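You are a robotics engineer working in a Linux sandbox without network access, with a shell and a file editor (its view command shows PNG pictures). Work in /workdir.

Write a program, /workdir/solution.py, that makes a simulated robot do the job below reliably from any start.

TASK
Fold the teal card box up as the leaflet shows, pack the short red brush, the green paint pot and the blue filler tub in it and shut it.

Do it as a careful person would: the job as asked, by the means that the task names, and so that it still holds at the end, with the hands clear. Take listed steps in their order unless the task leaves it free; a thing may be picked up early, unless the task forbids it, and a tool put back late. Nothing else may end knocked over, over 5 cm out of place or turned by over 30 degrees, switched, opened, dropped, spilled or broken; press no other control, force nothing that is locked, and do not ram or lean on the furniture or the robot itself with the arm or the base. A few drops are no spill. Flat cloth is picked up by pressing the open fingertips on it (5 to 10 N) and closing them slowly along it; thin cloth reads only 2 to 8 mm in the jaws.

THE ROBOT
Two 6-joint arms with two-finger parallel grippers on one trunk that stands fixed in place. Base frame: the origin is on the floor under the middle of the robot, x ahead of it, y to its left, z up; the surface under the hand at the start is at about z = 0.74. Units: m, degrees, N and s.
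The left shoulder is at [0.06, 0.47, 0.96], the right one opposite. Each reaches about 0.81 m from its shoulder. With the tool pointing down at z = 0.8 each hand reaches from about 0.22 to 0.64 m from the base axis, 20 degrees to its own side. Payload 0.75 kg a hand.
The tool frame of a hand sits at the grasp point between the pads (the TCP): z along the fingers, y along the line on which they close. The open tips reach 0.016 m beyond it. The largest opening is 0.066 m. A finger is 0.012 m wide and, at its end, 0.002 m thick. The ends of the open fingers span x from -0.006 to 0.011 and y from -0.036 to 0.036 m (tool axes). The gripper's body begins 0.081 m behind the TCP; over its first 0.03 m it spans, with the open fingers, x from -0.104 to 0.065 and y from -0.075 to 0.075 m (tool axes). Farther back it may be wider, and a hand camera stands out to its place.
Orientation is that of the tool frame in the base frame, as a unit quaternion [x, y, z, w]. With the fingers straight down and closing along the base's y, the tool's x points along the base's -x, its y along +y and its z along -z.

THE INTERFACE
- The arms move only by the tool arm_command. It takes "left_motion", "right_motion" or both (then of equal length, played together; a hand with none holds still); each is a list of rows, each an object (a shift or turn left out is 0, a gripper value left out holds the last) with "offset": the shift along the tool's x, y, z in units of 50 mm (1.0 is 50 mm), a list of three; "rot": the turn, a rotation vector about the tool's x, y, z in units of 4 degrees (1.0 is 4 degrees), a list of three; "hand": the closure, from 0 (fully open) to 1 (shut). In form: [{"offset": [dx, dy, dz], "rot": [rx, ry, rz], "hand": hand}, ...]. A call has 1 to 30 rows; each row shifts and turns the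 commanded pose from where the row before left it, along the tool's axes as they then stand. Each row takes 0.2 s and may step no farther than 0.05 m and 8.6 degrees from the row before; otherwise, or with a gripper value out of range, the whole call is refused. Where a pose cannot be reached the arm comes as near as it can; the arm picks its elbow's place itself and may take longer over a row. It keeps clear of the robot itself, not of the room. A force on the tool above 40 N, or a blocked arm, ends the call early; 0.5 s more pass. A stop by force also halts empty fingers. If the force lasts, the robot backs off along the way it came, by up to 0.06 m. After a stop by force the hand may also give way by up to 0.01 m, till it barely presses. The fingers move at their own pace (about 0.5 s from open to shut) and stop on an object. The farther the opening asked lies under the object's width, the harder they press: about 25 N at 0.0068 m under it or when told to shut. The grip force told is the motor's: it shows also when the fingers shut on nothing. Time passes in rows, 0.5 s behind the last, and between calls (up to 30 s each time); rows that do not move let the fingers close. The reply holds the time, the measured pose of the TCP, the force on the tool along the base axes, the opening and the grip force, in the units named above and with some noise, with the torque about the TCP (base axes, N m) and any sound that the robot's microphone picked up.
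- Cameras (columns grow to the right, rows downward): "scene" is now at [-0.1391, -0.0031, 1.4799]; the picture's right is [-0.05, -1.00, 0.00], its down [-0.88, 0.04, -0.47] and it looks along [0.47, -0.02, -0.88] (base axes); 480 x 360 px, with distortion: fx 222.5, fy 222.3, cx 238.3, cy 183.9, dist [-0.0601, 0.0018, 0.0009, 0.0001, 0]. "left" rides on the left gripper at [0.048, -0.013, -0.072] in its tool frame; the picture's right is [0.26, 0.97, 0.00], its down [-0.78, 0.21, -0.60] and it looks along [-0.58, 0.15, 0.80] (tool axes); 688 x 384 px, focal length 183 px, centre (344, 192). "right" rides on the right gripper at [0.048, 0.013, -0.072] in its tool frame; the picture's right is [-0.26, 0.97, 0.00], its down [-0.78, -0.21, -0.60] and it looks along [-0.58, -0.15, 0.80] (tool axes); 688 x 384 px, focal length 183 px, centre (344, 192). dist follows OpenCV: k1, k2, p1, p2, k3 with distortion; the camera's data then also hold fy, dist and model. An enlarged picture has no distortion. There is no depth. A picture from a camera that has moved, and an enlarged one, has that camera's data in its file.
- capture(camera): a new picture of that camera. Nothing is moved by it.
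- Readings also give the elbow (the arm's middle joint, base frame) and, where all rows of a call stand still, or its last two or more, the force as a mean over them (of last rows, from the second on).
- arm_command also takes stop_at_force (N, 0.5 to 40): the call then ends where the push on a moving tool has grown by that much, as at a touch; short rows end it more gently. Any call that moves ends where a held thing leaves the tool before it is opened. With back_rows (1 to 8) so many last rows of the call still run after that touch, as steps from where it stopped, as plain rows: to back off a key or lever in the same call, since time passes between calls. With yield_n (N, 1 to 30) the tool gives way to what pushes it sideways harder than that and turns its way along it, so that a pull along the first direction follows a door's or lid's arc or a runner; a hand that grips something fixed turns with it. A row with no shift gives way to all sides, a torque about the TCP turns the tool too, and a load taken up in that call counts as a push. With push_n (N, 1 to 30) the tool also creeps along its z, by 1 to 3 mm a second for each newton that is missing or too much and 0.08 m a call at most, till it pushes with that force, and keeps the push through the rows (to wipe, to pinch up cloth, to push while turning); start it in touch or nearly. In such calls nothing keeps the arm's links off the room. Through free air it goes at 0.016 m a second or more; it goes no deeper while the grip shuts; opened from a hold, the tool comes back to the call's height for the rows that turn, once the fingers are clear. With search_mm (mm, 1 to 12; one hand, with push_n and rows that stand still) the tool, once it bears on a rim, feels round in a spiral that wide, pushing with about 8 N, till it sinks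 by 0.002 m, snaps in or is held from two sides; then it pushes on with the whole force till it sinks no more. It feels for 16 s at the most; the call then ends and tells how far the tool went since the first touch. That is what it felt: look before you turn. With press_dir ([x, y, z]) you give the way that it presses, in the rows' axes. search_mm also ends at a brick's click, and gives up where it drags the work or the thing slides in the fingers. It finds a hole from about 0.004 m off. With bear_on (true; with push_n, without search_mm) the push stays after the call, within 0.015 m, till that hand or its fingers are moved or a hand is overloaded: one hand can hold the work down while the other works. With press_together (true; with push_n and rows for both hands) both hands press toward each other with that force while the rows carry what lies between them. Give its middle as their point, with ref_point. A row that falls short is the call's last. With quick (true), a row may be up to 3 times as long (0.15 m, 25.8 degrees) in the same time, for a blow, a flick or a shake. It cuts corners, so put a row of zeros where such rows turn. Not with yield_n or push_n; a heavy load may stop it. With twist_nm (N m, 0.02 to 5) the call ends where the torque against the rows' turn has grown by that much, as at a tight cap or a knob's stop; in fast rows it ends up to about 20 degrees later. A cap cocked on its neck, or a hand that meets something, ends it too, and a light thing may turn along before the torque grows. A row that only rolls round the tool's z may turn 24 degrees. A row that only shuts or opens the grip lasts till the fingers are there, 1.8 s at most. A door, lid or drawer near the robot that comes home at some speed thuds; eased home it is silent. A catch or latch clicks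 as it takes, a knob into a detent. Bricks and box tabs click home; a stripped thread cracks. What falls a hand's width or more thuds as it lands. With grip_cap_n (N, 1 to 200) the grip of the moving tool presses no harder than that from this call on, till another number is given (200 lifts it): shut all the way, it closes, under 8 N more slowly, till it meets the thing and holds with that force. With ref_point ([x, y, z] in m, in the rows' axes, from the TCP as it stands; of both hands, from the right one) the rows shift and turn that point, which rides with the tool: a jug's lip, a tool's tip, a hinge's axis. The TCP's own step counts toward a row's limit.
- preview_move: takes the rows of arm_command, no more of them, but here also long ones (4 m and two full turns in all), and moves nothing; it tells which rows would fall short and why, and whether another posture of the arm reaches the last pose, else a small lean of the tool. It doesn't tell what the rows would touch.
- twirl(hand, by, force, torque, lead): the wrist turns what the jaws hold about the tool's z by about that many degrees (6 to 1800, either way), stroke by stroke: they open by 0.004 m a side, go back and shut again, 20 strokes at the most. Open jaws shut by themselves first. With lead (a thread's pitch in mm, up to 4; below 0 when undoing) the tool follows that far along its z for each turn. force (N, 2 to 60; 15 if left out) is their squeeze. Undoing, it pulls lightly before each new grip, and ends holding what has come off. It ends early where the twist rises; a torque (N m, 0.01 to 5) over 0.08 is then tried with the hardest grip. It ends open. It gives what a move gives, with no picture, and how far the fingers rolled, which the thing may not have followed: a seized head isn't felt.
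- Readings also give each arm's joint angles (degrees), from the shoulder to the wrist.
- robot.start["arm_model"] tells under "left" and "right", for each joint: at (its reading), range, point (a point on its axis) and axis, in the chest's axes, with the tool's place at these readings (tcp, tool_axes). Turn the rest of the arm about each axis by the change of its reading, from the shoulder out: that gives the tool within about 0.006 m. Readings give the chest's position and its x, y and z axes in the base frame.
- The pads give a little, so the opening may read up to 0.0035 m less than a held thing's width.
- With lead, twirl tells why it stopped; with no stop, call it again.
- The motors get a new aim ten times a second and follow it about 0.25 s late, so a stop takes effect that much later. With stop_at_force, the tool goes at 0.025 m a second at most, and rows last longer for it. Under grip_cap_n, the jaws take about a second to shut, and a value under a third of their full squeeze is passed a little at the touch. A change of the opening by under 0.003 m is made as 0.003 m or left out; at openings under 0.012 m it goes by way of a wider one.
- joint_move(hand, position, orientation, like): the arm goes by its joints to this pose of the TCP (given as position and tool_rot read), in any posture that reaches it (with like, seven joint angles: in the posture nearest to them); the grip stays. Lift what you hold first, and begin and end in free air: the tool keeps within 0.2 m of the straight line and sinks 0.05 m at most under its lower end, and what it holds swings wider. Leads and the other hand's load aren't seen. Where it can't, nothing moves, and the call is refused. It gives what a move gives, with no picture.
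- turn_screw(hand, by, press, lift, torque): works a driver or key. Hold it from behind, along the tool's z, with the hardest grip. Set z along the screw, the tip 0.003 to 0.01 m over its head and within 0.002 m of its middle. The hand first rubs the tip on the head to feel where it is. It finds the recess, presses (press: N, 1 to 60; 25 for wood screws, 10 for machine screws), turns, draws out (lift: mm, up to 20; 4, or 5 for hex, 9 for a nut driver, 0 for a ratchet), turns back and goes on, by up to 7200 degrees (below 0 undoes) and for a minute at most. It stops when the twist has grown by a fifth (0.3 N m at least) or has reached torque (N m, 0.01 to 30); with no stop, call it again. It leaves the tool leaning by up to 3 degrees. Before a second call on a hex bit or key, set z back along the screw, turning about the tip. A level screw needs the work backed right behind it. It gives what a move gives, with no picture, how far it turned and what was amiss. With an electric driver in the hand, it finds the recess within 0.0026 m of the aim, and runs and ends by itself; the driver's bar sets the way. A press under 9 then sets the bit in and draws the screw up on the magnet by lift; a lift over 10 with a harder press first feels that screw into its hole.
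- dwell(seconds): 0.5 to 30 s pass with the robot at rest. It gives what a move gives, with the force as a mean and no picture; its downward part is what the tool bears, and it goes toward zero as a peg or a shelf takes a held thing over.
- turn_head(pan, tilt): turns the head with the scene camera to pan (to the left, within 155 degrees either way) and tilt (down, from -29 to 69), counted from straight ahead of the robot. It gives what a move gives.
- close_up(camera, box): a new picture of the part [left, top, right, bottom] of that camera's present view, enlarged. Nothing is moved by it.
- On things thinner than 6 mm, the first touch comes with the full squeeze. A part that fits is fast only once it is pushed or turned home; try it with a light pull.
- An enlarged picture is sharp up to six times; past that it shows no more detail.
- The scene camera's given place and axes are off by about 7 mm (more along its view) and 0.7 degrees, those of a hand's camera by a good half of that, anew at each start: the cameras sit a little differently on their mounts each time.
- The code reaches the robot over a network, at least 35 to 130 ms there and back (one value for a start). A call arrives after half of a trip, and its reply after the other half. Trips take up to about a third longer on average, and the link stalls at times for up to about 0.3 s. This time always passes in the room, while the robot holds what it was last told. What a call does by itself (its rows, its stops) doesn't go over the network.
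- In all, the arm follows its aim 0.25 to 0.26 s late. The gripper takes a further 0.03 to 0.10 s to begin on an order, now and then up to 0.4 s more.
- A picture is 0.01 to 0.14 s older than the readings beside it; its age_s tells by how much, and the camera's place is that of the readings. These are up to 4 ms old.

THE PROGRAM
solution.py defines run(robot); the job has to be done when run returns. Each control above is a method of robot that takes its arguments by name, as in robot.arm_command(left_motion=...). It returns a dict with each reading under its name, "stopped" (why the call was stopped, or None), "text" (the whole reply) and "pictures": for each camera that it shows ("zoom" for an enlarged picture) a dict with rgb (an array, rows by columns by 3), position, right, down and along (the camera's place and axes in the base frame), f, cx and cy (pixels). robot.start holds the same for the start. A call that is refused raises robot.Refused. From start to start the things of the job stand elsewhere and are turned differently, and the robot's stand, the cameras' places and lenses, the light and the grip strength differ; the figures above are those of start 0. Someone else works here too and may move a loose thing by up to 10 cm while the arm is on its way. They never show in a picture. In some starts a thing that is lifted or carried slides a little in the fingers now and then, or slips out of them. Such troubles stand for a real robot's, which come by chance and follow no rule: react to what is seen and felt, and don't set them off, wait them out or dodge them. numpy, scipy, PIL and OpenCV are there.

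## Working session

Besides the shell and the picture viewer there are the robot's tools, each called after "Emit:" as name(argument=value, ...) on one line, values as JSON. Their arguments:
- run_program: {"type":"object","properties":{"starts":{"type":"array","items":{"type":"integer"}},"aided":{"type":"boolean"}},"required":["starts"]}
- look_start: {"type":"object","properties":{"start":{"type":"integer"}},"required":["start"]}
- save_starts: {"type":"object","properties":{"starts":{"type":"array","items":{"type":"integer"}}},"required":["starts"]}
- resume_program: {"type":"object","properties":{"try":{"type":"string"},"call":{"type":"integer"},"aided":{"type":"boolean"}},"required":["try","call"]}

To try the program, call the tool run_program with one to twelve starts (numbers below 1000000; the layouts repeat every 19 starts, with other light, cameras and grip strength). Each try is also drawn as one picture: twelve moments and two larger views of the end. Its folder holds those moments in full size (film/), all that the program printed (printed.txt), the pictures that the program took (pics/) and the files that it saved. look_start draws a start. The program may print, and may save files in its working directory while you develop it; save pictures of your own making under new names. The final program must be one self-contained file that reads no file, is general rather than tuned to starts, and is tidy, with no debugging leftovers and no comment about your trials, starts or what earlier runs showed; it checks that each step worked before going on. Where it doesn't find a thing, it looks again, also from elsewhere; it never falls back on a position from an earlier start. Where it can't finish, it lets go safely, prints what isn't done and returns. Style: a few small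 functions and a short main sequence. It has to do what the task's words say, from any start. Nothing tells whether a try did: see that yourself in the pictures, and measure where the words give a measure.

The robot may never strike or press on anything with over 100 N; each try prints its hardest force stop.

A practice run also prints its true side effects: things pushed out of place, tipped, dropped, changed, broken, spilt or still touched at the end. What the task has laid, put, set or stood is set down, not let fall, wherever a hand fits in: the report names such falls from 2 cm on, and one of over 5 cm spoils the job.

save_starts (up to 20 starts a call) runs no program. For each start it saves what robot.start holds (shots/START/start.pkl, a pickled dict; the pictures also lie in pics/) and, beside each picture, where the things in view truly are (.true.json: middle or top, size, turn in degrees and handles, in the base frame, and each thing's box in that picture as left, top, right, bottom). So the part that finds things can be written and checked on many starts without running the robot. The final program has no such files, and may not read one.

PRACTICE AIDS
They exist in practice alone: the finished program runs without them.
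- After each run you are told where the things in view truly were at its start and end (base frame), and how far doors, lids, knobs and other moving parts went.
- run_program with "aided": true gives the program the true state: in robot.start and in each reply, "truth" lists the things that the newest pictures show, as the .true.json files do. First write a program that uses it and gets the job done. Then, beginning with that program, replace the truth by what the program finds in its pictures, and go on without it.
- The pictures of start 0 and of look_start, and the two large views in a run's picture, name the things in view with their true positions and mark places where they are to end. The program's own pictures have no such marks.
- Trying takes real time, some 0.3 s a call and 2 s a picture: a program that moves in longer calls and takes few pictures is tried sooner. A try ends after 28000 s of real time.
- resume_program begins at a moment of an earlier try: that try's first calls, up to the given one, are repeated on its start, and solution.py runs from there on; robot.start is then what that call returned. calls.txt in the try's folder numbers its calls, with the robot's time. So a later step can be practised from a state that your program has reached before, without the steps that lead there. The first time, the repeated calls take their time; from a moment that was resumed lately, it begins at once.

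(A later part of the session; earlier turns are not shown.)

View /workdir/pics/ends.png

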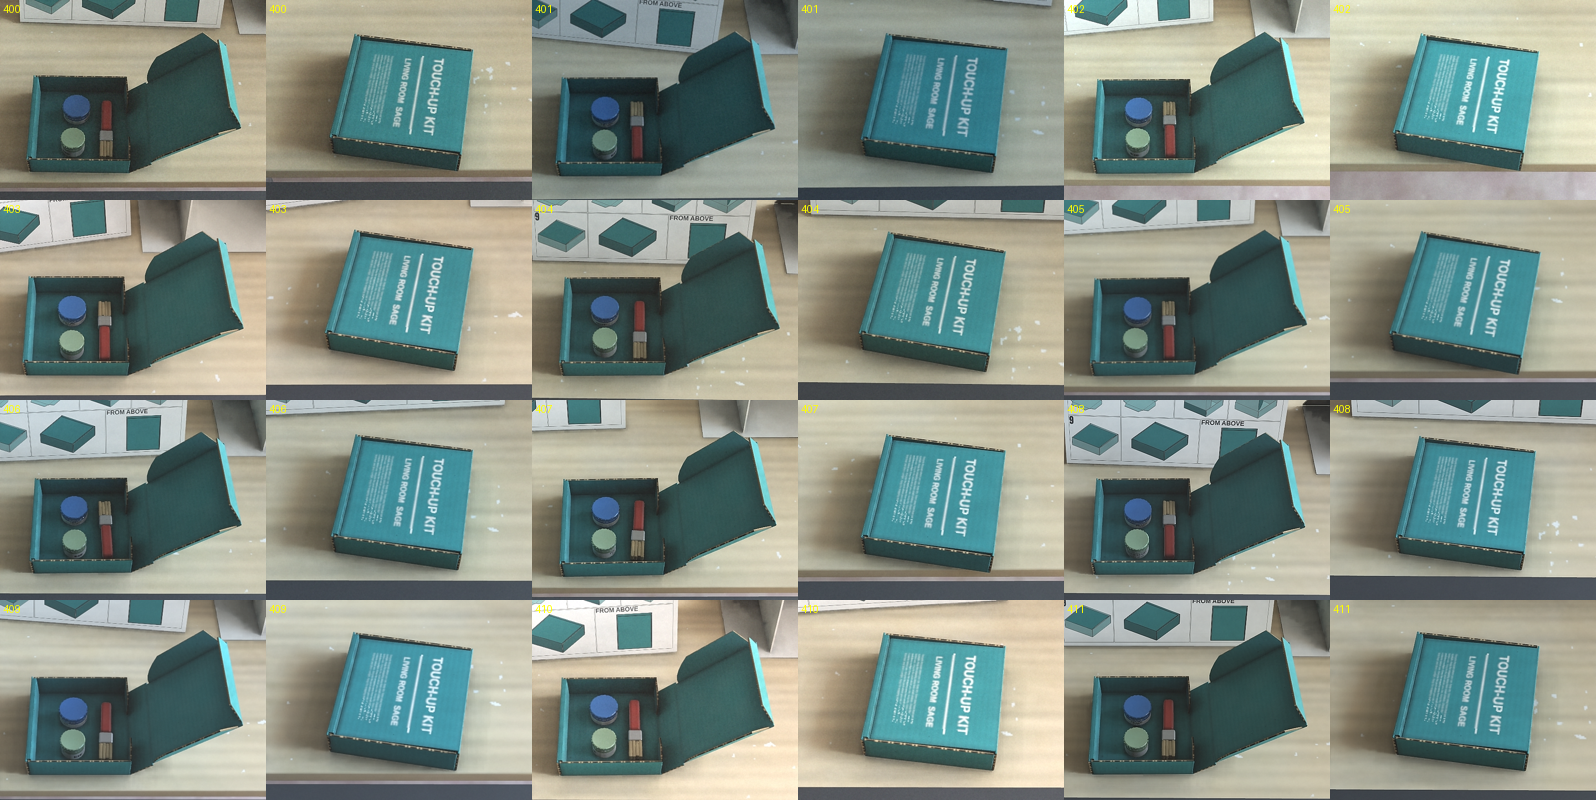

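Emit:
run_program(starts=[412,413,414,415,416,417,418,419,420,421])

```text
start 412: the program ran to its end; ended at 998 s after 497 calls; force stops 0; side effects: none; picture: runs/079_start412/film.png
truly, at the start (base frame, m): teal card box middle [0.373, -0.129, 0.741], turned 176.0 degrees; short red brush middle [0.351, 0.24, 0.748], turned -40.0 degrees; teal card box inside top [0.373, -0.13, 0.743], turned 176.0 degrees; green paint pot middle [0.451, 0.106, 0.757], turned -49.0 degrees; blue filler tub middle [0.454, 0.214, 0.754], turned 169.0 degrees; teal card box right front ear middle [0.271, -0.01, 0.741], turned to -0.0 degrees (shut 90.0, open 0.0); teal card box right side middle [0.264, -0.122, 0.741], turned to 0.0 degrees (shut 90.0, open 0.0); teal card box front wall middle [0.379, -0.02, 0.741], turned to -0.0 degrees (shut 90.0, open 0.0); teal card box wall top middle [0.381, 0.006, 0.741], turned to -0.0 degrees (shut 90.0, open 0.0); teal card box inner wall middle [0.383, 0.032, 0.741], turned to 0.0 degrees (shut 90.0, open 0.0); teal card box right back ear middle [0.257, -0.23, 0.741], turned to 0.0 degrees (shut 90.0, open 0.0); teal card box back wall middle [0.366, -0.238, 0.741], turned to -0.0 degrees (shut 90.0, open 0.0); teal card box left front ear middle [0.488, -0.024, 0.741], turned to -0.0 degrees (shut 90.0, open 0.0); leaflet middle [0.628, 0.066, 0.873], turned -84.0 degrees; teal card box left side middle [0.482, -0.135, 0.741], turned to 0.0 degrees (shut 90.0, open 0.0); teal card box left back ear middle [0.475, -0.244, 0.741], turned to 0.0 degrees (shut 90.0, open 0.0)
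truly, at the end (base frame, m): teal card box middle [0.346, -0.014, 0.741], turned 170.0 degrees; teal card box inside top [0.346, -0.016, 0.743], turned 170.0 degrees; green paint pot middle [0.312, 0.004, 0.76], turned -60.0 degrees; blue filler tub middle [0.38, -0.01, 0.757], turned 153.0 degrees; leaflet middle [0.626, -0.43, 0.873], turned 90.0 degrees; teal card box back wall middle [0.332, -0.099, 0.764], turned to 90.5 degrees (shut 90.0, open 0.0); teal card box right back ear middle [0.272, -0.086, 0.764], turned to 90.0 degrees (shut 90.0, open 0.0); teal card box wall top middle [0.36, 0.068, 0.787], turned to 81.8 degrees (shut 90.0, open 0.0); teal card box front wall middle [0.361, 0.072, 0.764], turned to 89.4 degrees (shut 90.0, open 0.0); teal card box inner wall middle [0.36, 0.065, 0.765], turned to 97.2 degrees (shut 90.0, open 0.0); teal card box lid flap middle [0.359, 0.061, 0.762], turned to 88.6 degrees (shut 90.0, open 0.0); teal card box lid middle [0.345, -0.019, 0.783], turned to 91.8 degrees (shut 90.0, open 0.0); teal card box left lid wing middle [0.427, -0.03, 0.766], turned to 87.6 degrees (shut 90.0, open 0.0); teal card box left side middle [0.432, -0.029, 0.764], turned to 89.4 degrees (shut 90.0, open 0.0)
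truly, parts that move: teal card box right front ear turns from 90 (shut) to 0 (open) degrees: -0 at the start, -35.4 to 150.5 on the way, 89.6 at the end; teal card box right side turns from 90 (shut) to 0 (open) degrees: 0 at the start, 0 to 148.3 on the way, 88.8 at the end; teal card box front wall turns from 90 (shut) to 0 (open) degrees: -0 at the start, -0.1 to 90.2 on the way, 89.4 at the end; teal card box wall top turns from 90 (shut) to 0 (open) degrees: -0 at the start, -0 to 98.1 on the way, 81.8 at the end; teal card box inner wall turns from 90 (shut) to 0 (open) degrees: 0 at the start, 0 to 108.7 on the way, 97.2 at the end; teal card box right back ear turns from 90 (shut) to 0 (open) degrees: 0 at the start, -35.4 to 149.8 on the way, 90 at the end; teal card box back wall turns from 90 (shut) to 0 (open) degrees: -0 at the start, -0.5 to 90.6 on the way, 90.5 at the end; teal card box left front ear turns from 90 (shut) to 0 (open) degrees: -0 at the start, -46.9 to 147.6 on the way, 89.6 at the end
The box is folded, packed and shut.

start 413: the program ran to its end; ended at 1021 s after 494 calls; force stops 0; side effects: none; picture: runs/079_start413/film.png
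truly, at the start (base frame, m): teal card box middle [0.42, -0.146, 0.741], turned 179.0 degrees; short red brush middle [0.347, 0.243, 0.748], turned 152.0 degrees; teal card box inside top [0.42, -0.148, 0.743], turned 179.0 degrees; green paint pot middle [0.54, 0.153, 0.757], turned 14.0 degrees; blue filler tub middle [0.32, 0.125, 0.754], turned -90.0 degrees; teal card box right side middle [0.311, -0.144, 0.741], turned to 0.0 degrees (shut 90.0, open 0.0); teal card box right front ear middle [0.313, -0.033, 0.741], turned to -0.0 degrees (shut 90.0, open 0.0); teal card box right back ear middle [0.309, -0.253, 0.741], turned to 0.0 degrees (shut 90.0, open 0.0); teal card box front wall middle [0.422, -0.037, 0.741], turned to -0.0 degrees (shut 90.0, open 0.0); teal card box back wall middle [0.418, -0.255, 0.741], turned to -0.0 degrees (shut 90.0, open 0.0); teal card box wall top middle [0.422, -0.011, 0.741], turned to -0.0 degrees (shut 90.0, open 0.0); teal card box inner wall middle [0.422, 0.014, 0.741], turned to 0.0 degrees (shut 90.0, open 0.0); teal card box left side middle [0.529, -0.148, 0.741], turned to 0.0 degrees (shut 90.0, open 0.0); teal card box left front ear middle [0.531, -0.036, 0.741], turned to -0.0 degrees (shut 90.0, open 0.0); teal card box right lid wing middle [0.317, -0.361, 0.741], turned to 0.0 degrees (shut 90.0, open 0.0); teal card box left back ear middle [0.527, -0.257, 0.741], turned to 0.0 degrees (shut 90.0, open 0.0)
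truly, at the end (base frame, m): teal card box middle [0.356, 0.014, 0.741], turned 172.0 degrees; teal card box inside top [0.355, 0.013, 0.743], turned 172.0 degrees; green paint pot middle [0.323, 0.034, 0.76], turned 8.0 degrees; teal card box wall top middle [0.368, 0.097, 0.787], turned to 84.0 degrees (shut 90.0, open 0.0); teal card box front wall middle [0.368, 0.1, 0.764], turned to 89.4 degrees (shut 90.0, open 0.0); teal card box inner wall middle [0.367, 0.093, 0.765], turned to 95.0 degrees (shut 90.0, open 0.0); teal card box lid flap middle [0.366, 0.09, 0.763], turned to 89.0 degrees (shut 90.0, open 0.0); teal card box back wall middle [0.343, -0.071, 0.764], turned to 90.5 degrees (shut 90.0, open 0.0); leaflet middle [0.676, -0.38, 0.873], turned 90.0 degrees; teal card box right back ear middle [0.283, -0.059, 0.764], turned to 90.0 degrees (shut 90.0, open 0.0); teal card box right side middle [0.27, 0.027, 0.764], turned to 89.3 degrees (shut 90.0, open 0.0); teal card box right lid wing middle [0.273, 0.024, 0.766], turned to 87.5 degrees (shut 90.0, open 0.0); teal card box lid middle [0.355, 0.01, 0.784], turned to 91.4 degrees (shut 90.0, open 0.0)
truly, parts that move: teal card box right side turns from 90 (shut) to 0 (open) degrees: 0 at the start, 0 to 149.1 on the way, 89.3 at the end; teal card box right front ear turns from 90 (shut) to 0 (open) degrees: -0 at the start, -38.6 to 149.3 on the way, 89.6 at the end; teal card box right back ear turns from 90 (shut) to 0 (open) degrees: 0 at the start, -38.5 to 149 on the way, 90 at the end; teal card box front wall turns from 90 (shut) to 0 (open) degrees: -0 at the start, -0.1 to 90.5 on the way, 89.4 at the end; teal card box back wall turns from 90 (shut) to 0 (open) degrees: -0 at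 the start, -0.2 to 90.6 on the way, 90.5 at the end; teal card box wall top turns from 90 (shut) to 0 (open) degrees: -0 at the start, -0 to 98.2 on the way, 84 at the end; teal card box inner wall turns from 90 (shut) to 0 (open) degrees: 0 at the start, 0 to 106.2 on the way, 95 at the end; teal card box left side turns from 90 (shut) to 0 (open) degrees: 0 at the start, 0 to 156 on the way, 89.6 at the end
The box is folded, packed and shut.

start 414: the program ran to its end; ended at 1022 s after 502 calls; force stops 1, the hardest at 40 N; side effects: none; picture: runs/079_start414/film.png
truly, at the start (base frame, m): teal card box middle [0.304, -0.222, 0.741], turned -180.0 degrees; short red brush middle [0.445, 0.223, 0.748], turned -140.0 degrees; teal card box inside top [0.304, -0.224, 0.743], turned -180.0 degrees; green paint pot middle [0.389, 0.054, 0.757], turned -138.0 degrees; blue filler tub middle [0.291, 0.141, 0.754], turned -22.0 degrees; teal card box front wall middle [0.303, -0.113, 0.741], turned to -0.0 degrees (shut 90.0, open 0.0); teal card box wall top middle [0.302, -0.087, 0.741], turned to -0.0 degrees (shut 90.0, open 0.0); teal card box inner wall middle [0.302, -0.062, 0.741], turned to 0.0 degrees (shut 90.0, open 0.0); teal card box left side middle [0.413, -0.221, 0.741], turned to 0.0 degrees (shut 90.0, open 0.0); teal card box left front ear middle [0.412, -0.109, 0.741], turned to -0.0 degrees (shut 90.0, open 0.0); teal card box right front ear middle [0.194, -0.111, 0.741], turned to -0.0 degrees (shut 90.0, open 0.0); teal card box right side middle [0.194, -0.223, 0.741], turned to 0.0 degrees (shut 90.0, open 0.0); teal card box back wall middle [0.304, -0.331, 0.741], turned to -0.0 degrees (shut 90.0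, open 0.0); teal card box left back ear middle [0.413, -0.33, 0.741], turned to 0.0 degrees (shut 90.0, open 0.0); teal card box right back ear middle [0.196, -0.332, 0.741], turned to 0.0 degrees (shut 90.0, open 0.0); leaflet middle [0.658, 0.019, 0.873], turned -93.0 degrees
truly, at the end (base frame, m): teal card box middle [0.336, 0.005, 0.741], turned 174.0 degrees; teal card box inside top [0.336, 0.004, 0.743], turned 174.0 degrees; green paint pot middle [0.297, 0.023, 0.76], turned -146.0 degrees; leaflet middle [0.626, -0.48, 0.873], turned 90.0 degrees; teal card box wall top middle [0.345, 0.088, 0.787], turned to 83.3 degrees (shut 90.0, open 0.0); teal card box back wall middle [0.326, -0.081, 0.764], turned to 90.5 degrees (shut 90.0, open 0.0); teal card box front wall middle [0.345, 0.092, 0.764], turned to 89.4 degrees (shut 90.0, open 0.0); teal card box right back ear middle [0.266, -0.071, 0.764], turned to 90.0 degrees (shut 90.0, open 0.0); teal card box inner wall middle [0.344, 0.085, 0.765], turned to 95.7 degrees (shut 90.0, open 0.0); teal card box lid flap middle [0.344, 0.081, 0.762], turned to 88.6 degrees (shut 90.0, open 0.0); teal card box lid middle [0.335, 0.001, 0.783], turned to 91.8 degrees (shut 90.0, open 0.0); teal card box right side middle [0.249, 0.015, 0.764], turned to 89.4 degrees (shut 90.0, open 0.0)
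truly, parts that move: teal card box front wall turns from 90 (shut) to 0 (open) degrees: -0 at the start, -0.1 to 90.5 on the way, 89.4 at the end; teal card box wall top turns from 90 (shut) to 0 (open) degrees: -0 at the start, -0 to 98.3 on the way, 83.3 at the end; teal card box inner wall turns from 90 (shut) to 0 (open) degrees: 0 at the start, 0 to 109.1 on the way, 95.7 at the end; teal card box left side turns from 90 (shut) to 0 (open) degrees: 0 at the start, 0 to 155.4 on the way, 89.8 at the end; teal card box left front ear turns from 90 (shut) to 0 (open) degrees: -0 at the start, -60.8 to 149.5 on the way, 89.6 at the end; teal card box right front ear turns from 90 (shut) to 0 (open) degrees: -0 at the start, -26.4 to 147.3 on the way, 89.6 at the end; teal card box right side turns from 90 (shut) to 0 (open) degrees: 0 at the start, 0 to 145.5 on the way, 89.4 at the end; teal card box back wall turns from 90 (shut) to 0 (open) degrees: -0 at the start, -0.5 to 90.6 on the way, 90.5 at the end
laying the blank ready: a move fell short: stopped in row 8 (right hand): the force on the tool passed its limit at 40 N (the readings are from after the stop); the commanded pose is now the measured one
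The box is folded, packed and shut.

start 415: the program ran to its end; ended at 1041 s after 504 calls; force stops 0; side effects: none; picture: runs/079_start415/film.png
truly, at the start (base frame, m): teal card box middle [0.342, -0.238, 0.741], turned 147.0 degrees; short red brush middle [0.292, 0.065, 0.748], turned 132.0 degrees; teal card box inside top [0.341, -0.239, 0.743], turned 147.0 degrees; green paint pot middle [0.444, 0.054, 0.757], turned 99.0 degrees; blue filler tub middle [0.436, 0.201, 0.754], turned -65.0 degrees; teal card box front wall middle [0.401, -0.146, 0.741], turned to -0.0 degrees (shut 90.0, open 0.0); teal card box wall top middle [0.415, -0.125, 0.741], turned to -0.0 degrees (shut 90.0, open 0.0); teal card box inner wall middle [0.429, -0.103, 0.741], turned to 0.0 degrees (shut 90.0, open 0.0); teal card box right front ear middle [0.311, -0.085, 0.741], turned to -0.0 degrees (shut 90.0, open 0.0); teal card box left front ear middle [0.494, -0.204, 0.741], turned to -0.0 degrees (shut 90.0, open 0.0); teal card box right side middle [0.25, -0.179, 0.741], turned to 0.0 degrees (shut 90.0, open 0.0); teal card box left side middle [0.433, -0.297, 0.741], turned to 0.0 degrees (shut 90.0, open 0.0); teal card box back wall middle [0.282, -0.33, 0.741], turned to -0.0 degrees (shut 90.0, open 0.0); teal card box left back ear middle [0.374, -0.388, 0.741], turned to 0.0 degrees (shut 90.0, open 0.0); leaflet middle [0.644, 0.006, 0.873], turned -85.0 degrees; teal card box lid middle [0.225, -0.417, 0.741], turned to -0.0 degrees (shut 90.0, open 0.0)
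truly, at the end (base frame, m): teal card box middle [0.339, 0.001, 0.741], turned 172.0 degrees; green paint pot middle [0.304, 0.017, 0.76], turned 90.0 degrees; leaflet middle [0.626, -0.53, 0.873], turned 90.0 degrees; teal card box wall top middle [0.35, 0.084, 0.787], turned to 81.9 degrees (shut 90.0, open 0.0); teal card box back wall middle [0.327, -0.085, 0.764], turned to 90.5 degrees (shut 90.0, open 0.0); teal card box front wall middle [0.351, 0.087, 0.764], turned to 89.4 degrees (shut 90.0, open 0.0); teal card box inner wall middle [0.35, 0.08, 0.765], turned to 97.1 degrees (shut 90.0, open 0.0); teal card box right back ear middle [0.266, -0.073, 0.764], turned to 90.0 degrees (shut 90.0, open 0.0); teal card box lid flap middle [0.349, 0.077, 0.764], turned to 89.5 degrees (shut 90.0, open 0.0); teal card box lid middle [0.338, -0.004, 0.784], turned to 90.9 degrees (shut 90.0, open 0.0); teal card box right side middle [0.253, 0.013, 0.764], turned to 89.2 degrees (shut 90.0, open 0.0); teal card box right lid wing middle [0.256, 0.01, 0.767], turned to 87.5 degrees (shut 90.0, open 0.0)
truly, parts that move: teal card box front wall turns from 90 (shut) to 0 (open) degrees: -0 at the start, -0 to 90.5 on the way, 89.4 at the end; teal card box wall top turns from 90 (shut) to 0 (open) degrees: -0 at the start, -0 to 98.4 on the way, 81.9 at the end; teal card box inner wall turns from 90 (shut) to 0 (open) degrees: 0 at the start, 0 to 109.7 on the way, 97.1 at the end; teal card box right front ear turns from 90 (shut) to 0 (open) degrees: -0 at the start, -37.8 to 151.7 on the way, 89.6 at the end; teal card box left front ear turns from 90 (shut) to 0 (open) degrees: -0 at the start, -28.4 to 144.6 on the way, 89.6 at the end; teal card box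 right side turns from 90 (shut) to 0 (open) degrees: 0 at the start, 0 to 148.9 on the way, 89.2 at the end; teal card box left side turns from 90 (shut) to 0 (open) degrees: 0 at the start, 0 to 146.8 on the way, 89.2 at the end; teal card box back wall turns from 90 (shut) to 0 (open) degrees: -0 at the start, -0.2 to 90.6 on the way, 90.5 at the end
The box is folded, packed and shut.

start 416: the program ran to its end; ended at 944 s after 467 calls; force stops 0; side effects: none; picture: runs/079_start416/film.png
truly, at the start (base frame, m): teal card box middle [0.345, -0.006, 0.741], turned 164.0 degrees; short red brush middle [0.398, 0.197, 0.749], turned -150.0 degrees; teal card box inside top [0.345, -0.008, 0.743], turned 164.0 degrees; green paint pot middle [0.378, 0.315, 0.757], turned 104.0 degrees; blue filler tub middle [0.299, 0.372, 0.754], turned -104.0 degrees; teal card box right side middle [0.24, 0.023, 0.741], turned to 0.0 degrees (shut 90.0, open 0.0); teal card box right back ear middle [0.211, -0.081, 0.741], turned to 0.0 degrees (shut 90.0, open 0.0); teal card box back wall middle [0.316, -0.111, 0.741], turned to -0.0 degrees (shut 90.0, open 0.0); teal card box right front ear middle [0.27, 0.131, 0.741], turned to 0.0 degrees (shut 90.0, open 0.0); teal card box front wall middle [0.375, 0.099, 0.741], turned to -0.0 degrees (shut 90.0, open 0.0); teal card box wall top middle [0.382, 0.124, 0.741], turned to -0.0 degrees (shut 90.0, open 0.0); teal card box left side middle [0.451, -0.036, 0.741], turned to 0.0 degrees (shut 90.0, open 0.0); teal card box inner wall middle [0.389, 0.149, 0.741], turned to -0.0 degrees (shut 90.0, open 0.0); teal card box left back ear middle [0.421, -0.14, 0.741], turned to 0.0 degrees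 (shut 90.0, open 0.0); teal card box left front ear middle [0.48, 0.072, 0.741], turned to 0.0 degrees (shut 90.0, open 0.0); teal card box right lid wing middle [0.192, -0.188, 0.741], turned to 0.0 degrees (shut 90.0, open 0.0)
truly, at the end (base frame, m): teal card box middle [0.348, -0.015, 0.741], turned 170.0 degrees; teal card box inside top [0.348, -0.016, 0.743], turned 170.0 degrees; green paint pot middle [0.314, 0.005, 0.76], turned 94.0 degrees; leaflet middle [0.584, -0.331, 0.873], turned 89.0 degrees; leaflet middle [0.592, 0.241, 0.873], turned -86.0 degrees; teal card box back wall middle [0.333, -0.1, 0.764], turned to 90.5 degrees (shut 90.0, open 0.0); teal card box right back ear middle [0.273, -0.086, 0.764], turned to 90.0 degrees (shut 90.0, open 0.0); teal card box wall top middle [0.363, 0.068, 0.787], turned to 83.2 degrees (shut 90.0, open 0.0); teal card box front wall middle [0.363, 0.071, 0.764], turned to 89.4 degrees (shut 90.0, open 0.0); teal card box inner wall middle [0.362, 0.064, 0.765], turned to 95.8 degrees (shut 90.0, open 0.0); teal card box lid flap middle [0.361, 0.061, 0.762], turned to 88.6 degrees (shut 90.0, open 0.0); teal card box lid middle [0.347, -0.019, 0.783], turned to 91.8 degrees (shut 90.0, open 0.0); teal card box left lid wing middle [0.429, -0.031, 0.766], turned to 87.6 degrees (shut 90.0, open 0.0)
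truly, parts that move: teal card box right side turns from 90 (shut) to 0 (open) degrees: 0 at the start, 0 to 149.5 on the way, 89 at the end; teal card box right back ear turns from 90 (shut) to 0 (open) degrees: 0 at the start, -40.4 to 148.5 on the way, 90 at the end; teal card box back wall turns from 90 (shut) to 0 (open) degrees: -0 at the start, -0.8 to 90.6 on the way, 90.5 at the end; teal card box right front ear turns from 90 (shut) to 0 (open) degrees: 0 at the start, -40.4 to 149.5 on the way, 89.6 at the end; teal card box front wall turns from 90 (shut) to 0 (open) degrees: -0 at the start, -0.1 to 90.5 on the way, 89.4 at the end; teal card box wall top turns from 90 (shut) to 0 (open) degrees: -0 at the start, -0 to 98.5 on the way, 83.2 at the end; teal card box left side turns from 90 (shut) to 0 (open) degrees: 0 at the start, 0 to 153.1 on the way, 89.4 at the end; teal card box inner wall turns from 90 (shut) to 0 (open) degrees: -0 at the start, -0 to 108 on the way, 95.8 at the end
The box is folded, packed and shut.

start 417: the program ran to its end; ended at 951 s after 465 calls; force stops 0; side effects: none; picture: runs/079_start417/film.png
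truly, at the start (base frame, m): teal card box middle [0.347, -0.2, 0.741], turned -166.0 degrees; short red brush middle [0.348, 0.285, 0.748], turned -93.0 degrees; teal card box inside top [0.348, -0.201, 0.743], turned -166.0 degrees; green paint pot middle [0.447, 0.266, 0.757], turned 2.0 degrees; blue filler tub middle [0.388, 0.102, 0.754], turned 6.0 degrees; teal card box front wall middle [0.322, -0.093, 0.741], turned to -0.0 degrees (shut 90.0, open 0.0); teal card box wall top middle [0.315, -0.068, 0.741], turned to -0.0 degrees (shut 90.0, open 0.0); teal card box right front ear middle [0.215, -0.117, 0.741], turned to -0.0 degrees (shut 90.0, open 0.0); teal card box inner wall middle [0.309, -0.044, 0.741], turned to 0.0 degrees (shut 90.0, open 0.0); teal card box right side middle [0.241, -0.225, 0.741], turned to 0.0 degrees (shut 90.0, open 0.0); teal card box left front ear middle [0.427, -0.065, 0.741], turned to -0.0 degrees (shut 90.0, open 0.0); leaflet middle [0.633, 0.082, 0.873], turned -88.0 degrees; teal card box left side middle [0.453, -0.174, 0.741], turned to 0.0 degrees (shut 90.0, open 0.0); teal card box back wall middle [0.373, -0.306, 0.741], turned to -0.0 degrees (shut 90.0, open 0.0); teal card box right back ear middle [0.267, -0.331, 0.741], turned to 0.0 degrees (shut 90.0, open 0.0); teal card box left back ear middle [0.479, -0.28, 0.741], turned to 0.0 degrees (shut 90.0, open 0.0)
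truly, at the end (base frame, m): teal card box middle [0.348, 0.003, 0.741], turned 172.0 degrees; green paint pot middle [0.313, 0.023, 0.76], turned -7.0 degrees; leaflet middle [0.626, -0.43, 0.873], turned 90.0 degrees; teal card box wall top middle [0.36, 0.085, 0.787], turned to 82.1 degrees (shut 90.0, open 0.0); teal card box front wall middle [0.36, 0.089, 0.764], turned to 89.4 degrees (shut 90.0, open 0.0); teal card box back wall middle [0.336, -0.083, 0.764], turned to 90.5 degrees (shut 90.0, open 0.0); teal card box inner wall middle [0.359, 0.082, 0.765], turned to 96.9 degrees (shut 90.0, open 0.0); teal card box lid flap middle [0.359, 0.078, 0.763], turned to 89.2 degrees (shut 90.0, open 0.0); teal card box right back ear middle [0.275, -0.071, 0.764], turned to 90.3 degrees (shut 90.0, open 0.0); teal card box right side middle [0.262, 0.015, 0.764], turned to 89.3 degrees (shut 90.0, open 0.0); teal card box right lid wing middle [0.266, 0.013, 0.767], turned to 87.5 degrees (shut 90.0, open 0.0)
truly, parts that move: teal card box front wall turns from 90 (shut) to 0 (open) degrees: -0 at the start, -0.1 to 90.4 on the way, 89.4 at the end; teal card box wall top turns from 90 (shut) to 0 (open) degrees: -0 at the start, -0 to 98 on the way, 82.1 at the end; teal card box right front ear turns from 90 (shut) to 0 (open) degrees: -0 at the start, -34.6 to 150.5 on the way, 89.6 at the end; teal card box inner wall turns from 90 (shut) to 0 (open) degrees: 0 at the start, 0 to 108.9 on the way, 96.9 at the end; teal card box right side turns from 90 (shut) to 0 (open) degrees: 0 at the start, 0 to 148.1 on the way, 89.3 at the end; teal card box left front ear turns from 90 (shut) to 0 (open) degrees: -0 at the start, -68.4 to 147 on the way, 89.6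 at the end; teal card box left side turns from 90 (shut) to 0 (open) degrees: 0 at the start, 0 to 157.7 on the way, 89.6 at the end; teal card box back wall turns from 90 (shut) to 0 (open) degrees: -0 at the start, -0.3 to 90.6 on the way, 90.5 at the end
The box is folded, packed and shut.

start 418: the program ran to its end; ended at 968 s after 478 calls; force stops 0; side effects: none; picture: runs/079_start418/film.png
truly, at the start (base frame, m): teal card box middle [0.324, -0.05, 0.741], turned -160.0 degrees; short red brush middle [0.38, 0.311, 0.748], turned -38.0 degrees; teal card box inside top [0.325, -0.051, 0.743], turned -160.0 degrees; green paint pot middle [0.413, 0.16, 0.757], turned 0.0 degrees; blue filler tub middle [0.491, 0.271, 0.754], turned 42.0 degrees; teal card box right side middle [0.222, -0.087, 0.741], turned to 0.0 degrees (shut 90.0, open 0.0); teal card box front wall middle [0.287, 0.053, 0.742], turned to 0.0 degrees (shut 90.0, open 0.0); teal card box back wall middle [0.362, -0.152, 0.741], turned to 0.0 degrees (shut 90.0, open 0.0); teal card box right front ear middle [0.183, 0.018, 0.742], turned to 0.0 degrees (shut 90.0, open 0.0); teal card box right back ear middle [0.259, -0.189, 0.741], turned to 0.0 degrees (shut 90.0, open 0.0); teal card box wall top middle [0.278, 0.077, 0.742], turned to -0.0 degrees (shut 90.0, open 0.0); teal card box left side middle [0.427, -0.012, 0.741], turned to 0.0 degrees (shut 90.0, open 0.0); teal card box inner wall middle [0.269, 0.101, 0.742], turned to -0.0 degrees (shut 90.0, open 0.0); teal card box left front ear middle [0.388, 0.093, 0.742], turned to -0.0 degrees (shut 90.0, open 0.0); teal card box left back ear middle [0.464, -0.114, 0.742], turned to 0.0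 degrees (shut 90.0, open 0.0); teal card box lid middle [0.398, -0.25, 0.742], turned to 0.0 degrees (shut 90.0, open 0.0)
truly, at the end (base frame, m): teal card box middle [0.35, -0.016, 0.741], turned 169.0 degrees; short red brush middle [0.338, -0.06, 0.751], turned -11.0 degrees; teal card box inside top [0.349, -0.018, 0.743], turned 169.0 degrees; green paint pot middle [0.314, 0.004, 0.76], turned -10.0 degrees; leaflet middle [0.626, -0.38, 0.873], turned 90.0 degrees; teal card box back wall middle [0.334, -0.101, 0.764], turned to 90.5 degrees (shut 90.0, open 0.0); teal card box right back ear middle [0.274, -0.086, 0.764], turned to 90.0 degrees (shut 90.0, open 0.0); teal card box wall top middle [0.365, 0.066, 0.787], turned to 82.1 degrees (shut 90.0, open 0.0); teal card box front wall middle [0.366, 0.069, 0.764], turned to 89.4 degrees (shut 90.0, open 0.0); teal card box inner wall middle [0.364, 0.062, 0.765], turned to 96.9 degrees (shut 90.0, open 0.0); teal card box lid flap middle [0.364, 0.059, 0.762], turned to 88.6 degrees (shut 90.0, open 0.0); teal card box lid middle [0.349, -0.02, 0.783], turned to 91.8 degrees (shut 90.0, open 0.0); teal card box left lid wing middle [0.43, -0.034, 0.766], turned to 87.6 degrees (shut 90.0, open 0.0); teal card box left side middle [0.435, -0.032, 0.764], turned to 89.9 degrees (shut 90.0, open 0.0)
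truly, parts that move: teal card box right side turns from 90 (shut) to 0 (open) degrees: 0 at the start, 0 to 146.3 on the way, 88.7 at the end; teal card box front wall turns from 90 (shut) to 0 (open) degrees: 0 at the start, -0.1 to 90.6 on the way, 89.4 at the end; teal card box back wall turns from 90 (shut) to 0 (open) degrees: 0 at the start, -0.5 to 90.6 on the way, 90.5 at the end; teal card box right front ear turns from 90 (shut) to 0 (open) degrees: 0 at the start, -27.9 to 148.7 on the way, 89.6 at the end; teal card box right back ear turns from 90 (shut) to 0 (open) degrees: 0 at the start, -27.9 to 147.8 on the way, 90 at the end; teal card box wall top turns from 90 (shut) to 0 (open) degrees: -0 at the start, -0 to 98.4 on the way, 82.1 at the end; teal card box left side turns from 90 (shut) to 0 (open) degrees: 0 at the start, 0 to 151.9 on the way, 89.9 at the end; teal card box inner wall turns from 90 (shut) to 0 (open) degrees: -0 at the start, -0 to 108.5 on the way, 96.9 at the end
The box is folded, packed and shut.

start 419: the program ran to its end; ended at 53 s after 58 calls; force stops 0; side effects: none; picture: runs/079_start419/film.png
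truly, at the start (base frame, m): teal card box middle [0.436, -0.287, 0.741], turned 176.0 degrees; short red brush middle [0.428, 0.09, 0.748], turned -137.0 degrees; teal card box inside top [0.436, -0.289, 0.743], turned 176.0 degrees; green paint pot middle [0.549, -0.044, 0.757], turned 83.0 degrees; blue filler tub middle [0.458, -0.015, 0.754], turned -176.0 degrees; teal card box right side middle [0.327, -0.28, 0.741], turned to 0.0 degrees (shut 90.0, open 0.0); teal card box right front ear middle [0.335, -0.168, 0.741], turned to -0.0 degrees (shut 90.0, open 0.0); teal card box front wall middle [0.443, -0.178, 0.741], turned to -0.0 degrees (shut 90.0, open 0.0); teal card box right back ear middle [0.32, -0.388, 0.741], turned to 0.0 degrees (shut 90.0, open 0.0); teal card box wall top middle [0.445, -0.152, 0.741], turned to -0.0 degrees (shut 90.0, open 0.0); teal card box inner wall middle [0.447, -0.127, 0.741], turned to 0.0 degrees (shut 90.0, open 0.0); teal card box back wall middle [0.428, -0.396, 0.741], turned to -0.0 degrees (shut 90.0, open 0.0); teal card box left side middle [0.545, -0.294, 0.741], turned to 0.0 degrees (shut 90.0, open 0.0); teal card box left front ear middle [0.552, -0.183, 0.741], turned to -0.0 degrees (shut 90.0, open 0.0); teal card box right lid wing middle [0.322, -0.496, 0.741], turned to 0.0 degrees (shut 90.0, open 0.0); teal card box left back ear middle [0.537, -0.403, 0.741], turned to 0.0 degrees (shut 90.0, open 0.0)
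truly, at the end (base frame, m): teal card box middle [0.436, -0.287, 0.741], turned 176.0 degrees; short red brush middle [0.524, 0.085, 0.748], turned -117.0 degrees; teal card box inside top [0.436, -0.289, 0.743], turned 176.0 degrees; green paint pot middle [0.549, -0.044, 0.757], turned 83.0 degrees; blue filler tub middle [0.458, -0.015, 0.754], turned -176.0 degrees; teal card box right back ear middle [0.32, -0.388, 0.741], turned to 0.0 degrees (shut 90.0, open 0.0); teal card box right lid wing middle [0.322, -0.496, 0.741], turned to 0.0 degrees (shut 90.0, open 0.0); teal card box back wall middle [0.428, -0.396, 0.741], turned to -0.0 degrees (shut 90.0, open 0.0); teal card box right side middle [0.327, -0.28, 0.741], turned to 0.0 degrees (shut 90.0, open 0.0); teal card box lid middle [0.421, -0.5, 0.741], turned to 0.0 degrees (shut 90.0, open 0.0); teal card box lid flap middle [0.415, -0.599, 0.741], turned to 0.0 degrees (shut 90.0, open 0.0); teal card box left lid wing middle [0.52, -0.509, 0.741], turned to 0.0 degrees (shut 90.0, open 0.0); teal card box left back ear middle [0.537, -0.403, 0.741], turned to 0.0 degrees (shut 90.0, open 0.0); teal card box right front ear middle [0.335, -0.168, 0.741], turned to -0.0 degrees (shut 90.0, open 0.0); teal card box left side middle [0.545, -0.294, 0.741], turned to 0.0 degrees (shut 90.0, open 0.0); teal card box front wall middle [0.443, -0.178, 0.741], turned to -0.0 degrees (shut 90.0, open 0.0)
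truly, parts that move: teal card box right side turns from 90 (shut) to 0 (open) degrees: 0 at the start, 0 to 0 on the way, 0 at the end; teal card box right front ear turns from 90 (shut) to 0 (open) degrees: -0 at the start, -0 to -0 on the way, -0 at the end; teal card box front wall turns from 90 (shut) to 0 (open) degrees: -0 at the start, -0 to -0 on the way, -0 at the end; teal card box right back ear turns from 90 (shut) to 0 (open) degrees: 0 at the start, 0 to 0 on the way, 0 at the end; teal card box wall top turns from 90 (shut) to 0 (open) degrees: -0 at the start, -0 to -0 on the way, -0 at the end; teal card box inner wall turns from 90 (shut) to 0 (open) degrees: 0 at the start, 0 to 0 on the way, 0 at the end; teal card box back wall turns from 90 (shut) to 0 (open) degrees: -0 at the start, -0 to -0 on the way, -0 at the end; teal card box left side turns from 90 (shut) to 0 (open) degrees: 0 at the start, 0 to 0 on the way, 0 at the end
putting the red brush aside: the left hand cannot reach [513.  69. 815.]
putting the red brush aside: the left hand cannot reach [513.  69. 815.]
putting the red brush aside: the left hand cannot reach [513.  69. 815.]
putting the red brush aside: the left hand cannot reach [513.  69. 815.]
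laying the blank ready: putting the red brush aside
putting the red brush aside: the left hand cannot reach [513.  69. 815.]
putting the red brush aside: the left hand cannot reach [513.  69. 815.]
putting the red brush aside: the left hand cannot reach [513.  69. 815.]
putting the red brush aside: the left hand cannot reach [513.  69. 815.]
putting the red brush aside: the left hand cannot reach [513.  69. 815.]
laying the blank ready: putting the red brush aside
putting the red brush aside: the left hand cannot reach [513.  69. 815.]
putting the red brush aside: the left hand cannot reach [513.  69. 815.]
putting the red brush aside: the left hand cannot reach [513.  69. 815.]
putting the red brush aside: the left hand cannot reach [513.  69. 815.]
putting the red brush aside: the left hand cannot reach [513.  69. 815.]
laying the blank ready: putting the red brush aside
putting the red brush aside: the left hand cannot reach [513.  69. 815.]
putting the red brush aside: the left hand cannot reach [512.  69. 815.]
putting the red brush aside: the left hand cannot reach [513.  69. 815.]
putting the red brush aside: the left hand cannot reach [513.  69. 815.]
putting the red brush aside: the left hand cannot reach [513.  69. 815.]
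laying the blank ready: putting the red brush aside
putting the red brush aside: the left hand cannot reach [513.  69. 815.]
putting the red brush aside: the left hand cannot reach [513.  69. 815.]
putting the red brush aside: the left hand cannot reach [513.  69. 815.]
putting the red brush aside: the left hand cannot reach [513.  69. 815.]
putting the red brush aside: the left hand cannot reach [513.  69. 815.]
laying the blank ready: putting the red brush aside
Not done: laying the blank ready, and all that comes after it.

start 420: the program ran to its end; ended at 1019 s after 493 calls; force stops 0; side effects: none; picture: runs/079_start420/film.png
truly, at the start (base frame, m): teal card box middle [0.371, -0.213, 0.741], turned -176.0 degrees; short red brush middle [0.313, 0.047, 0.748], turned -13.0 degrees; teal card box inside top [0.371, -0.214, 0.743], turned -176.0 degrees; green paint pot middle [0.49, -0.018, 0.757], turned 178.0 degrees; blue filler tub middle [0.442, 0.051, 0.754], turned -75.0 degrees; teal card box front wall middle [0.364, -0.104, 0.741], turned to -0.0 degrees (shut 90.0, open 0.0); teal card box right side middle [0.262, -0.22, 0.741], turned to 0.0 degrees (shut 90.0, open 0.0); teal card box left side middle [0.48, -0.205, 0.741], turned to 0.0 degrees (shut 90.0, open 0.0); teal card box wall top middle [0.362, -0.078, 0.741], turned to -0.0 degrees (shut 90.0, open 0.0); teal card box back wall middle [0.379, -0.322, 0.741], turned to -0.0 degrees (shut 90.0, open 0.0); teal card box right front ear middle [0.255, -0.109, 0.741], turned to -0.0 degrees (shut 90.0, open 0.0); teal card box inner wall middle [0.36, -0.052, 0.741], turned to 0.0 degrees (shut 90.0, open 0.0); teal card box left front ear middle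 [0.472, -0.094, 0.741], turned to -0.0 degrees (shut 90.0, open 0.0); teal card box right back ear middle [0.27, -0.329, 0.741], turned to 0.0 degrees (shut 90.0, open 0.0); teal card box left back ear middle [0.487, -0.314, 0.741], turned to 0.0 degrees (shut 90.0, open 0.0); teal card box lid middle [0.386, -0.425, 0.741], turned to 0.0 degrees (shut 90.0, open 0.0)
truly, at the end (base frame, m): teal card box middle [0.346, 0.012, 0.741], turned 176.0 degrees; green paint pot middle [0.309, 0.027, 0.76], turned -167.0 degrees; leaflet middle [0.626, -0.48, 0.873], turned 90.0 degrees; teal card box wall top middle [0.353, 0.096, 0.787], turned to 82.9 degrees (shut 90.0, open 0.0); teal card box front wall middle [0.353, 0.099, 0.764], turned to 89.4 degrees (shut 90.0, open 0.0); teal card box inner wall middle [0.353, 0.092, 0.765], turned to 96.1 degrees (shut 90.0, open 0.0); teal card box lid flap middle [0.352, 0.089, 0.763], turned to 89.1 degrees (shut 90.0, open 0.0); teal card box back wall middle [0.34, -0.074, 0.764], turned to 90.5 degrees (shut 90.0, open 0.0); teal card box right back ear middle [0.279, -0.066, 0.764], turned to 90.0 degrees (shut 90.0, open 0.0); teal card box right side middle [0.26, 0.019, 0.764], turned to 89.3 degrees (shut 90.0, open 0.0); teal card box right lid wing middle [0.264, 0.017, 0.766], turned to 87.5 degrees (shut 90.0, open 0.0); teal card box lid middle [0.346, 0.008, 0.784], turned to 91.3 degrees (shut 90.0, open 0.0)
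truly, parts that move: teal card box front wall turns from 90 (shut) to 0 (open) degrees: -0 at the start, -0.1 to 90.5 on the way, 89.4 at the end; teal card box right side turns from 90 (shut) to 0 (open) degrees: 0 at the start, 0 to 144.6 on the way, 89.3 at the end; teal card box left side turns from 90 (shut) to 0 (open) degrees: 0 at the start, 0 to 159.8 on the way, 89.9 at the end; teal card box wall top turns from 90 (shut) to 0 (open) degrees: -0 at the start, -0 to 98.5 on the way, 82.9 at the end; teal card box back wall turns from 90 (shut) to 0 (open) degrees: -0 at the start, -0.5 to 90.6 on the way, 90.5 at the end; teal card box right front ear turns from 90 (shut) to 0 (open) degrees: -0 at the start, -23.8 to 149.3 on the way, 89.6 at the end; teal card box inner wall turns from 90 (shut) to 0 (open) degrees: 0 at the start, 0 to 108.2 on the way, 96.1 at the end; teal card box left front ear turns from 90 (shut) to 0 (open) degrees: -0 at the start, -75.6 to 149.1 on the way, 89.6 at the end
The box is folded, packed and shut.

start 421: the program ran to its end; ended at 1032 s after 497 calls; force stops 0; side effects: none; picture: runs/079_start421/film.png
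truly, at the start (base frame, m): teal card box middle [0.482, -0.206, 0.741], turned 152.0 degrees; short red brush middle [0.455, 0.165, 0.748], turned 23.0 degrees; teal card box inside top [0.481, -0.207, 0.743], turned 152.0 degrees; green paint pot middle [0.558, 0.084, 0.757], turned 127.0 degrees; blue filler tub middle [0.55, 0.297, 0.754], turned -21.0 degrees; teal card box right side middle [0.385, -0.155, 0.741], turned to 0.0 degrees (shut 90.0, open 0.0); teal card box right front ear middle [0.437, -0.056, 0.741], turned to -0.0 degrees (shut 90.0, open 0.0); teal card box right back ear middle [0.335, -0.252, 0.741], turned to 0.0 degrees (shut 90.0, open 0.0); teal card box front wall middle [0.533, -0.109, 0.741], turned to -0.0 degrees (shut 90.0, open 0.0); teal card box wall top middle [0.545, -0.086, 0.741], turned to -0.0 degrees (shut 90.0, open 0.0); teal card box back wall middle [0.431, -0.303, 0.741], turned to -0.0 degrees (shut 90.0, open 0.0); teal card box inner wall middle [0.556, -0.064, 0.741], turned to 0.0 degrees (shut 90.0, open 0.0); teal card box right lid wing middle [0.293, -0.351, 0.741], turned to 0.0 degrees (shut 90.0, open 0.0); teal card box left side middle [0.578, -0.257, 0.741], turned to 0.0 degrees (shut 90.0, open 0.0); teal card box lid middle [0.383, -0.395, 0.741], turned to 0.0 degrees (shut 90.0, open 0.0); teal card box left front ear middle [0.63, -0.158, 0.741], turned to -0.0 degrees (shut 90.0, open 0.0)
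truly, at the end (base frame, m): teal card box middle [0.38, -0.006, 0.741], turned 173.0 degrees; teal card box inside top [0.379, -0.008, 0.743], turned 173.0 degrees; green paint pot middle [0.345, 0.014, 0.76], turned 137.0 degrees; blue filler tub middle [0.415, 0.002, 0.757], turned -30.0 degrees; teal card box back wall middle [0.369, -0.092, 0.764], turned to 90.5 degrees (shut 90.0, open 0.0); teal card box right back ear middle [0.309, -0.082, 0.764], turned to 90.0 degrees (shut 90.0, open 0.0); teal card box wall top middle [0.39, 0.077, 0.787], turned to 82.7 degrees (shut 90.0, open 0.0); teal card box front wall middle [0.39, 0.08, 0.764], turned to 89.4 degrees (shut 90.0, open 0.0); teal card box inner wall middle [0.389, 0.073, 0.765], turned to 96.3 degrees (shut 90.0, open 0.0); teal card box lid flap middle [0.389, 0.069, 0.762], turned to 88.6 degrees (shut 90.0, open 0.0); teal card box lid middle [0.379, -0.011, 0.783], turned to 91.8 degrees (shut 90.0, open 0.0); leaflet middle [0.726, -0.43, 0.873], turned 90.0 degrees
truly, parts that move: teal card box right side turns from 90 (shut) to 0 (open) degrees: 0 at the start, 0 to 146.5 on the way, 88.8 at the end; teal card box right front ear turns from 90 (shut) to 0 (open) degrees: -0 at the start, -27.9 to 146.6 on the way, 89.6 at the end; teal card box right back ear turns from 90 (shut) to 0 (open) degrees: 0 at the start, -27.9 to 147.7 on the way, 90 at the end; teal card box front wall turns from 90 (shut) to 0 (open) degrees: -0 at the start, -0.1 to 90.6 on the way, 89.4 at the end; teal card box wall top turns from 90 (shut) to 0 (open) degrees: -0 at the start, -0 to 98.4 on the way, 82.7 at the end; teal card box back wall turns from 90 (shut) to 0 (open) degrees: -0 at the start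, -0.6 to 90.6 on the way, 90.5 at the end; teal card box inner wall turns from 90 (shut) to 0 (open) degrees: 0 at the start, 0 to 107.9 on the way, 96.3 at the end; teal card box right lid wing turns from 90 (shut) to 0 (open) degrees: 0 at the start, 0 to 114.8 on the way, 86.4 at the end
The box is folded, packed and shut.
```

```bash
cd /workdir && cmp solution.py old/final_078.py && cat t43.py && ls tries 2>/dev/null | tail -15; ls
```

```text
import sys,glob
from PIL import Image,ImageDraw
D=sorted(glob.glob(f'runs/{sys.argv[1]}_start*')); W,H=266,200
M=Image.new('RGB',(W*6,H*((len(D)+2)//3)))
for i,d in enumerate(D):
    left=sorted(glob.glob(d+'/pics/*_left.png'))[-1][:-9]
    Zs=sorted(glob.glob(d+'/pics/*_zoom.png')); after=[z for z in Zs if z[:-9]>left]
    for k,p in enumerate((after[1],Zs[-1])):
        im=Image.open(p).convert('RGB').resize((W,H)); ImageDraw.Draw(im).text((3,3),d[-3:],fill=(255,255,0)); M.paste(im,(W*(2*(i%3)+k),H*(i//3)))
M.save('pics/ends.png')
C0.pkl
__pycache__
an1.py
an10.py
an11.py
an2.py
an3.py
an4.py
an5.py
an6.py
an7.py
an8.py
an9.py
bi
cases.pkl
dev.py
dry.py
e.py
e2.py
ev1.py
ev2.py
ev3.py
ev4.py
ev5.py
ev6.py
exp
geo.py
kin.py
lib.py
mk
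mont.py
o
old
oo
pics
rect.py
runs
shots
sides.pkl
sm
solution.py
src
srch.py
stands.pkl
start0
sub.py
t1.py
t10.py
t11.py
t12.py
t13.py
t14.py
t15.py
t16.py
t17.py
t18.py
t19.py
t2.py
t20.py
t21.py
t22.py
t23.py
t24.py
t25.py
t26.py
t27.py
t3.py
t30.py
t31.py
t32.py
t33.py
t34.py
t35.py
t36.py
t37.py
t38.py
t39.py
t4.py
t40.py
t41.py
t42.py
t43.py
t5.py
t6.py
t7.py
t8.py
t9.py
top.py
truth.py
tv.py
v
vis.py
```

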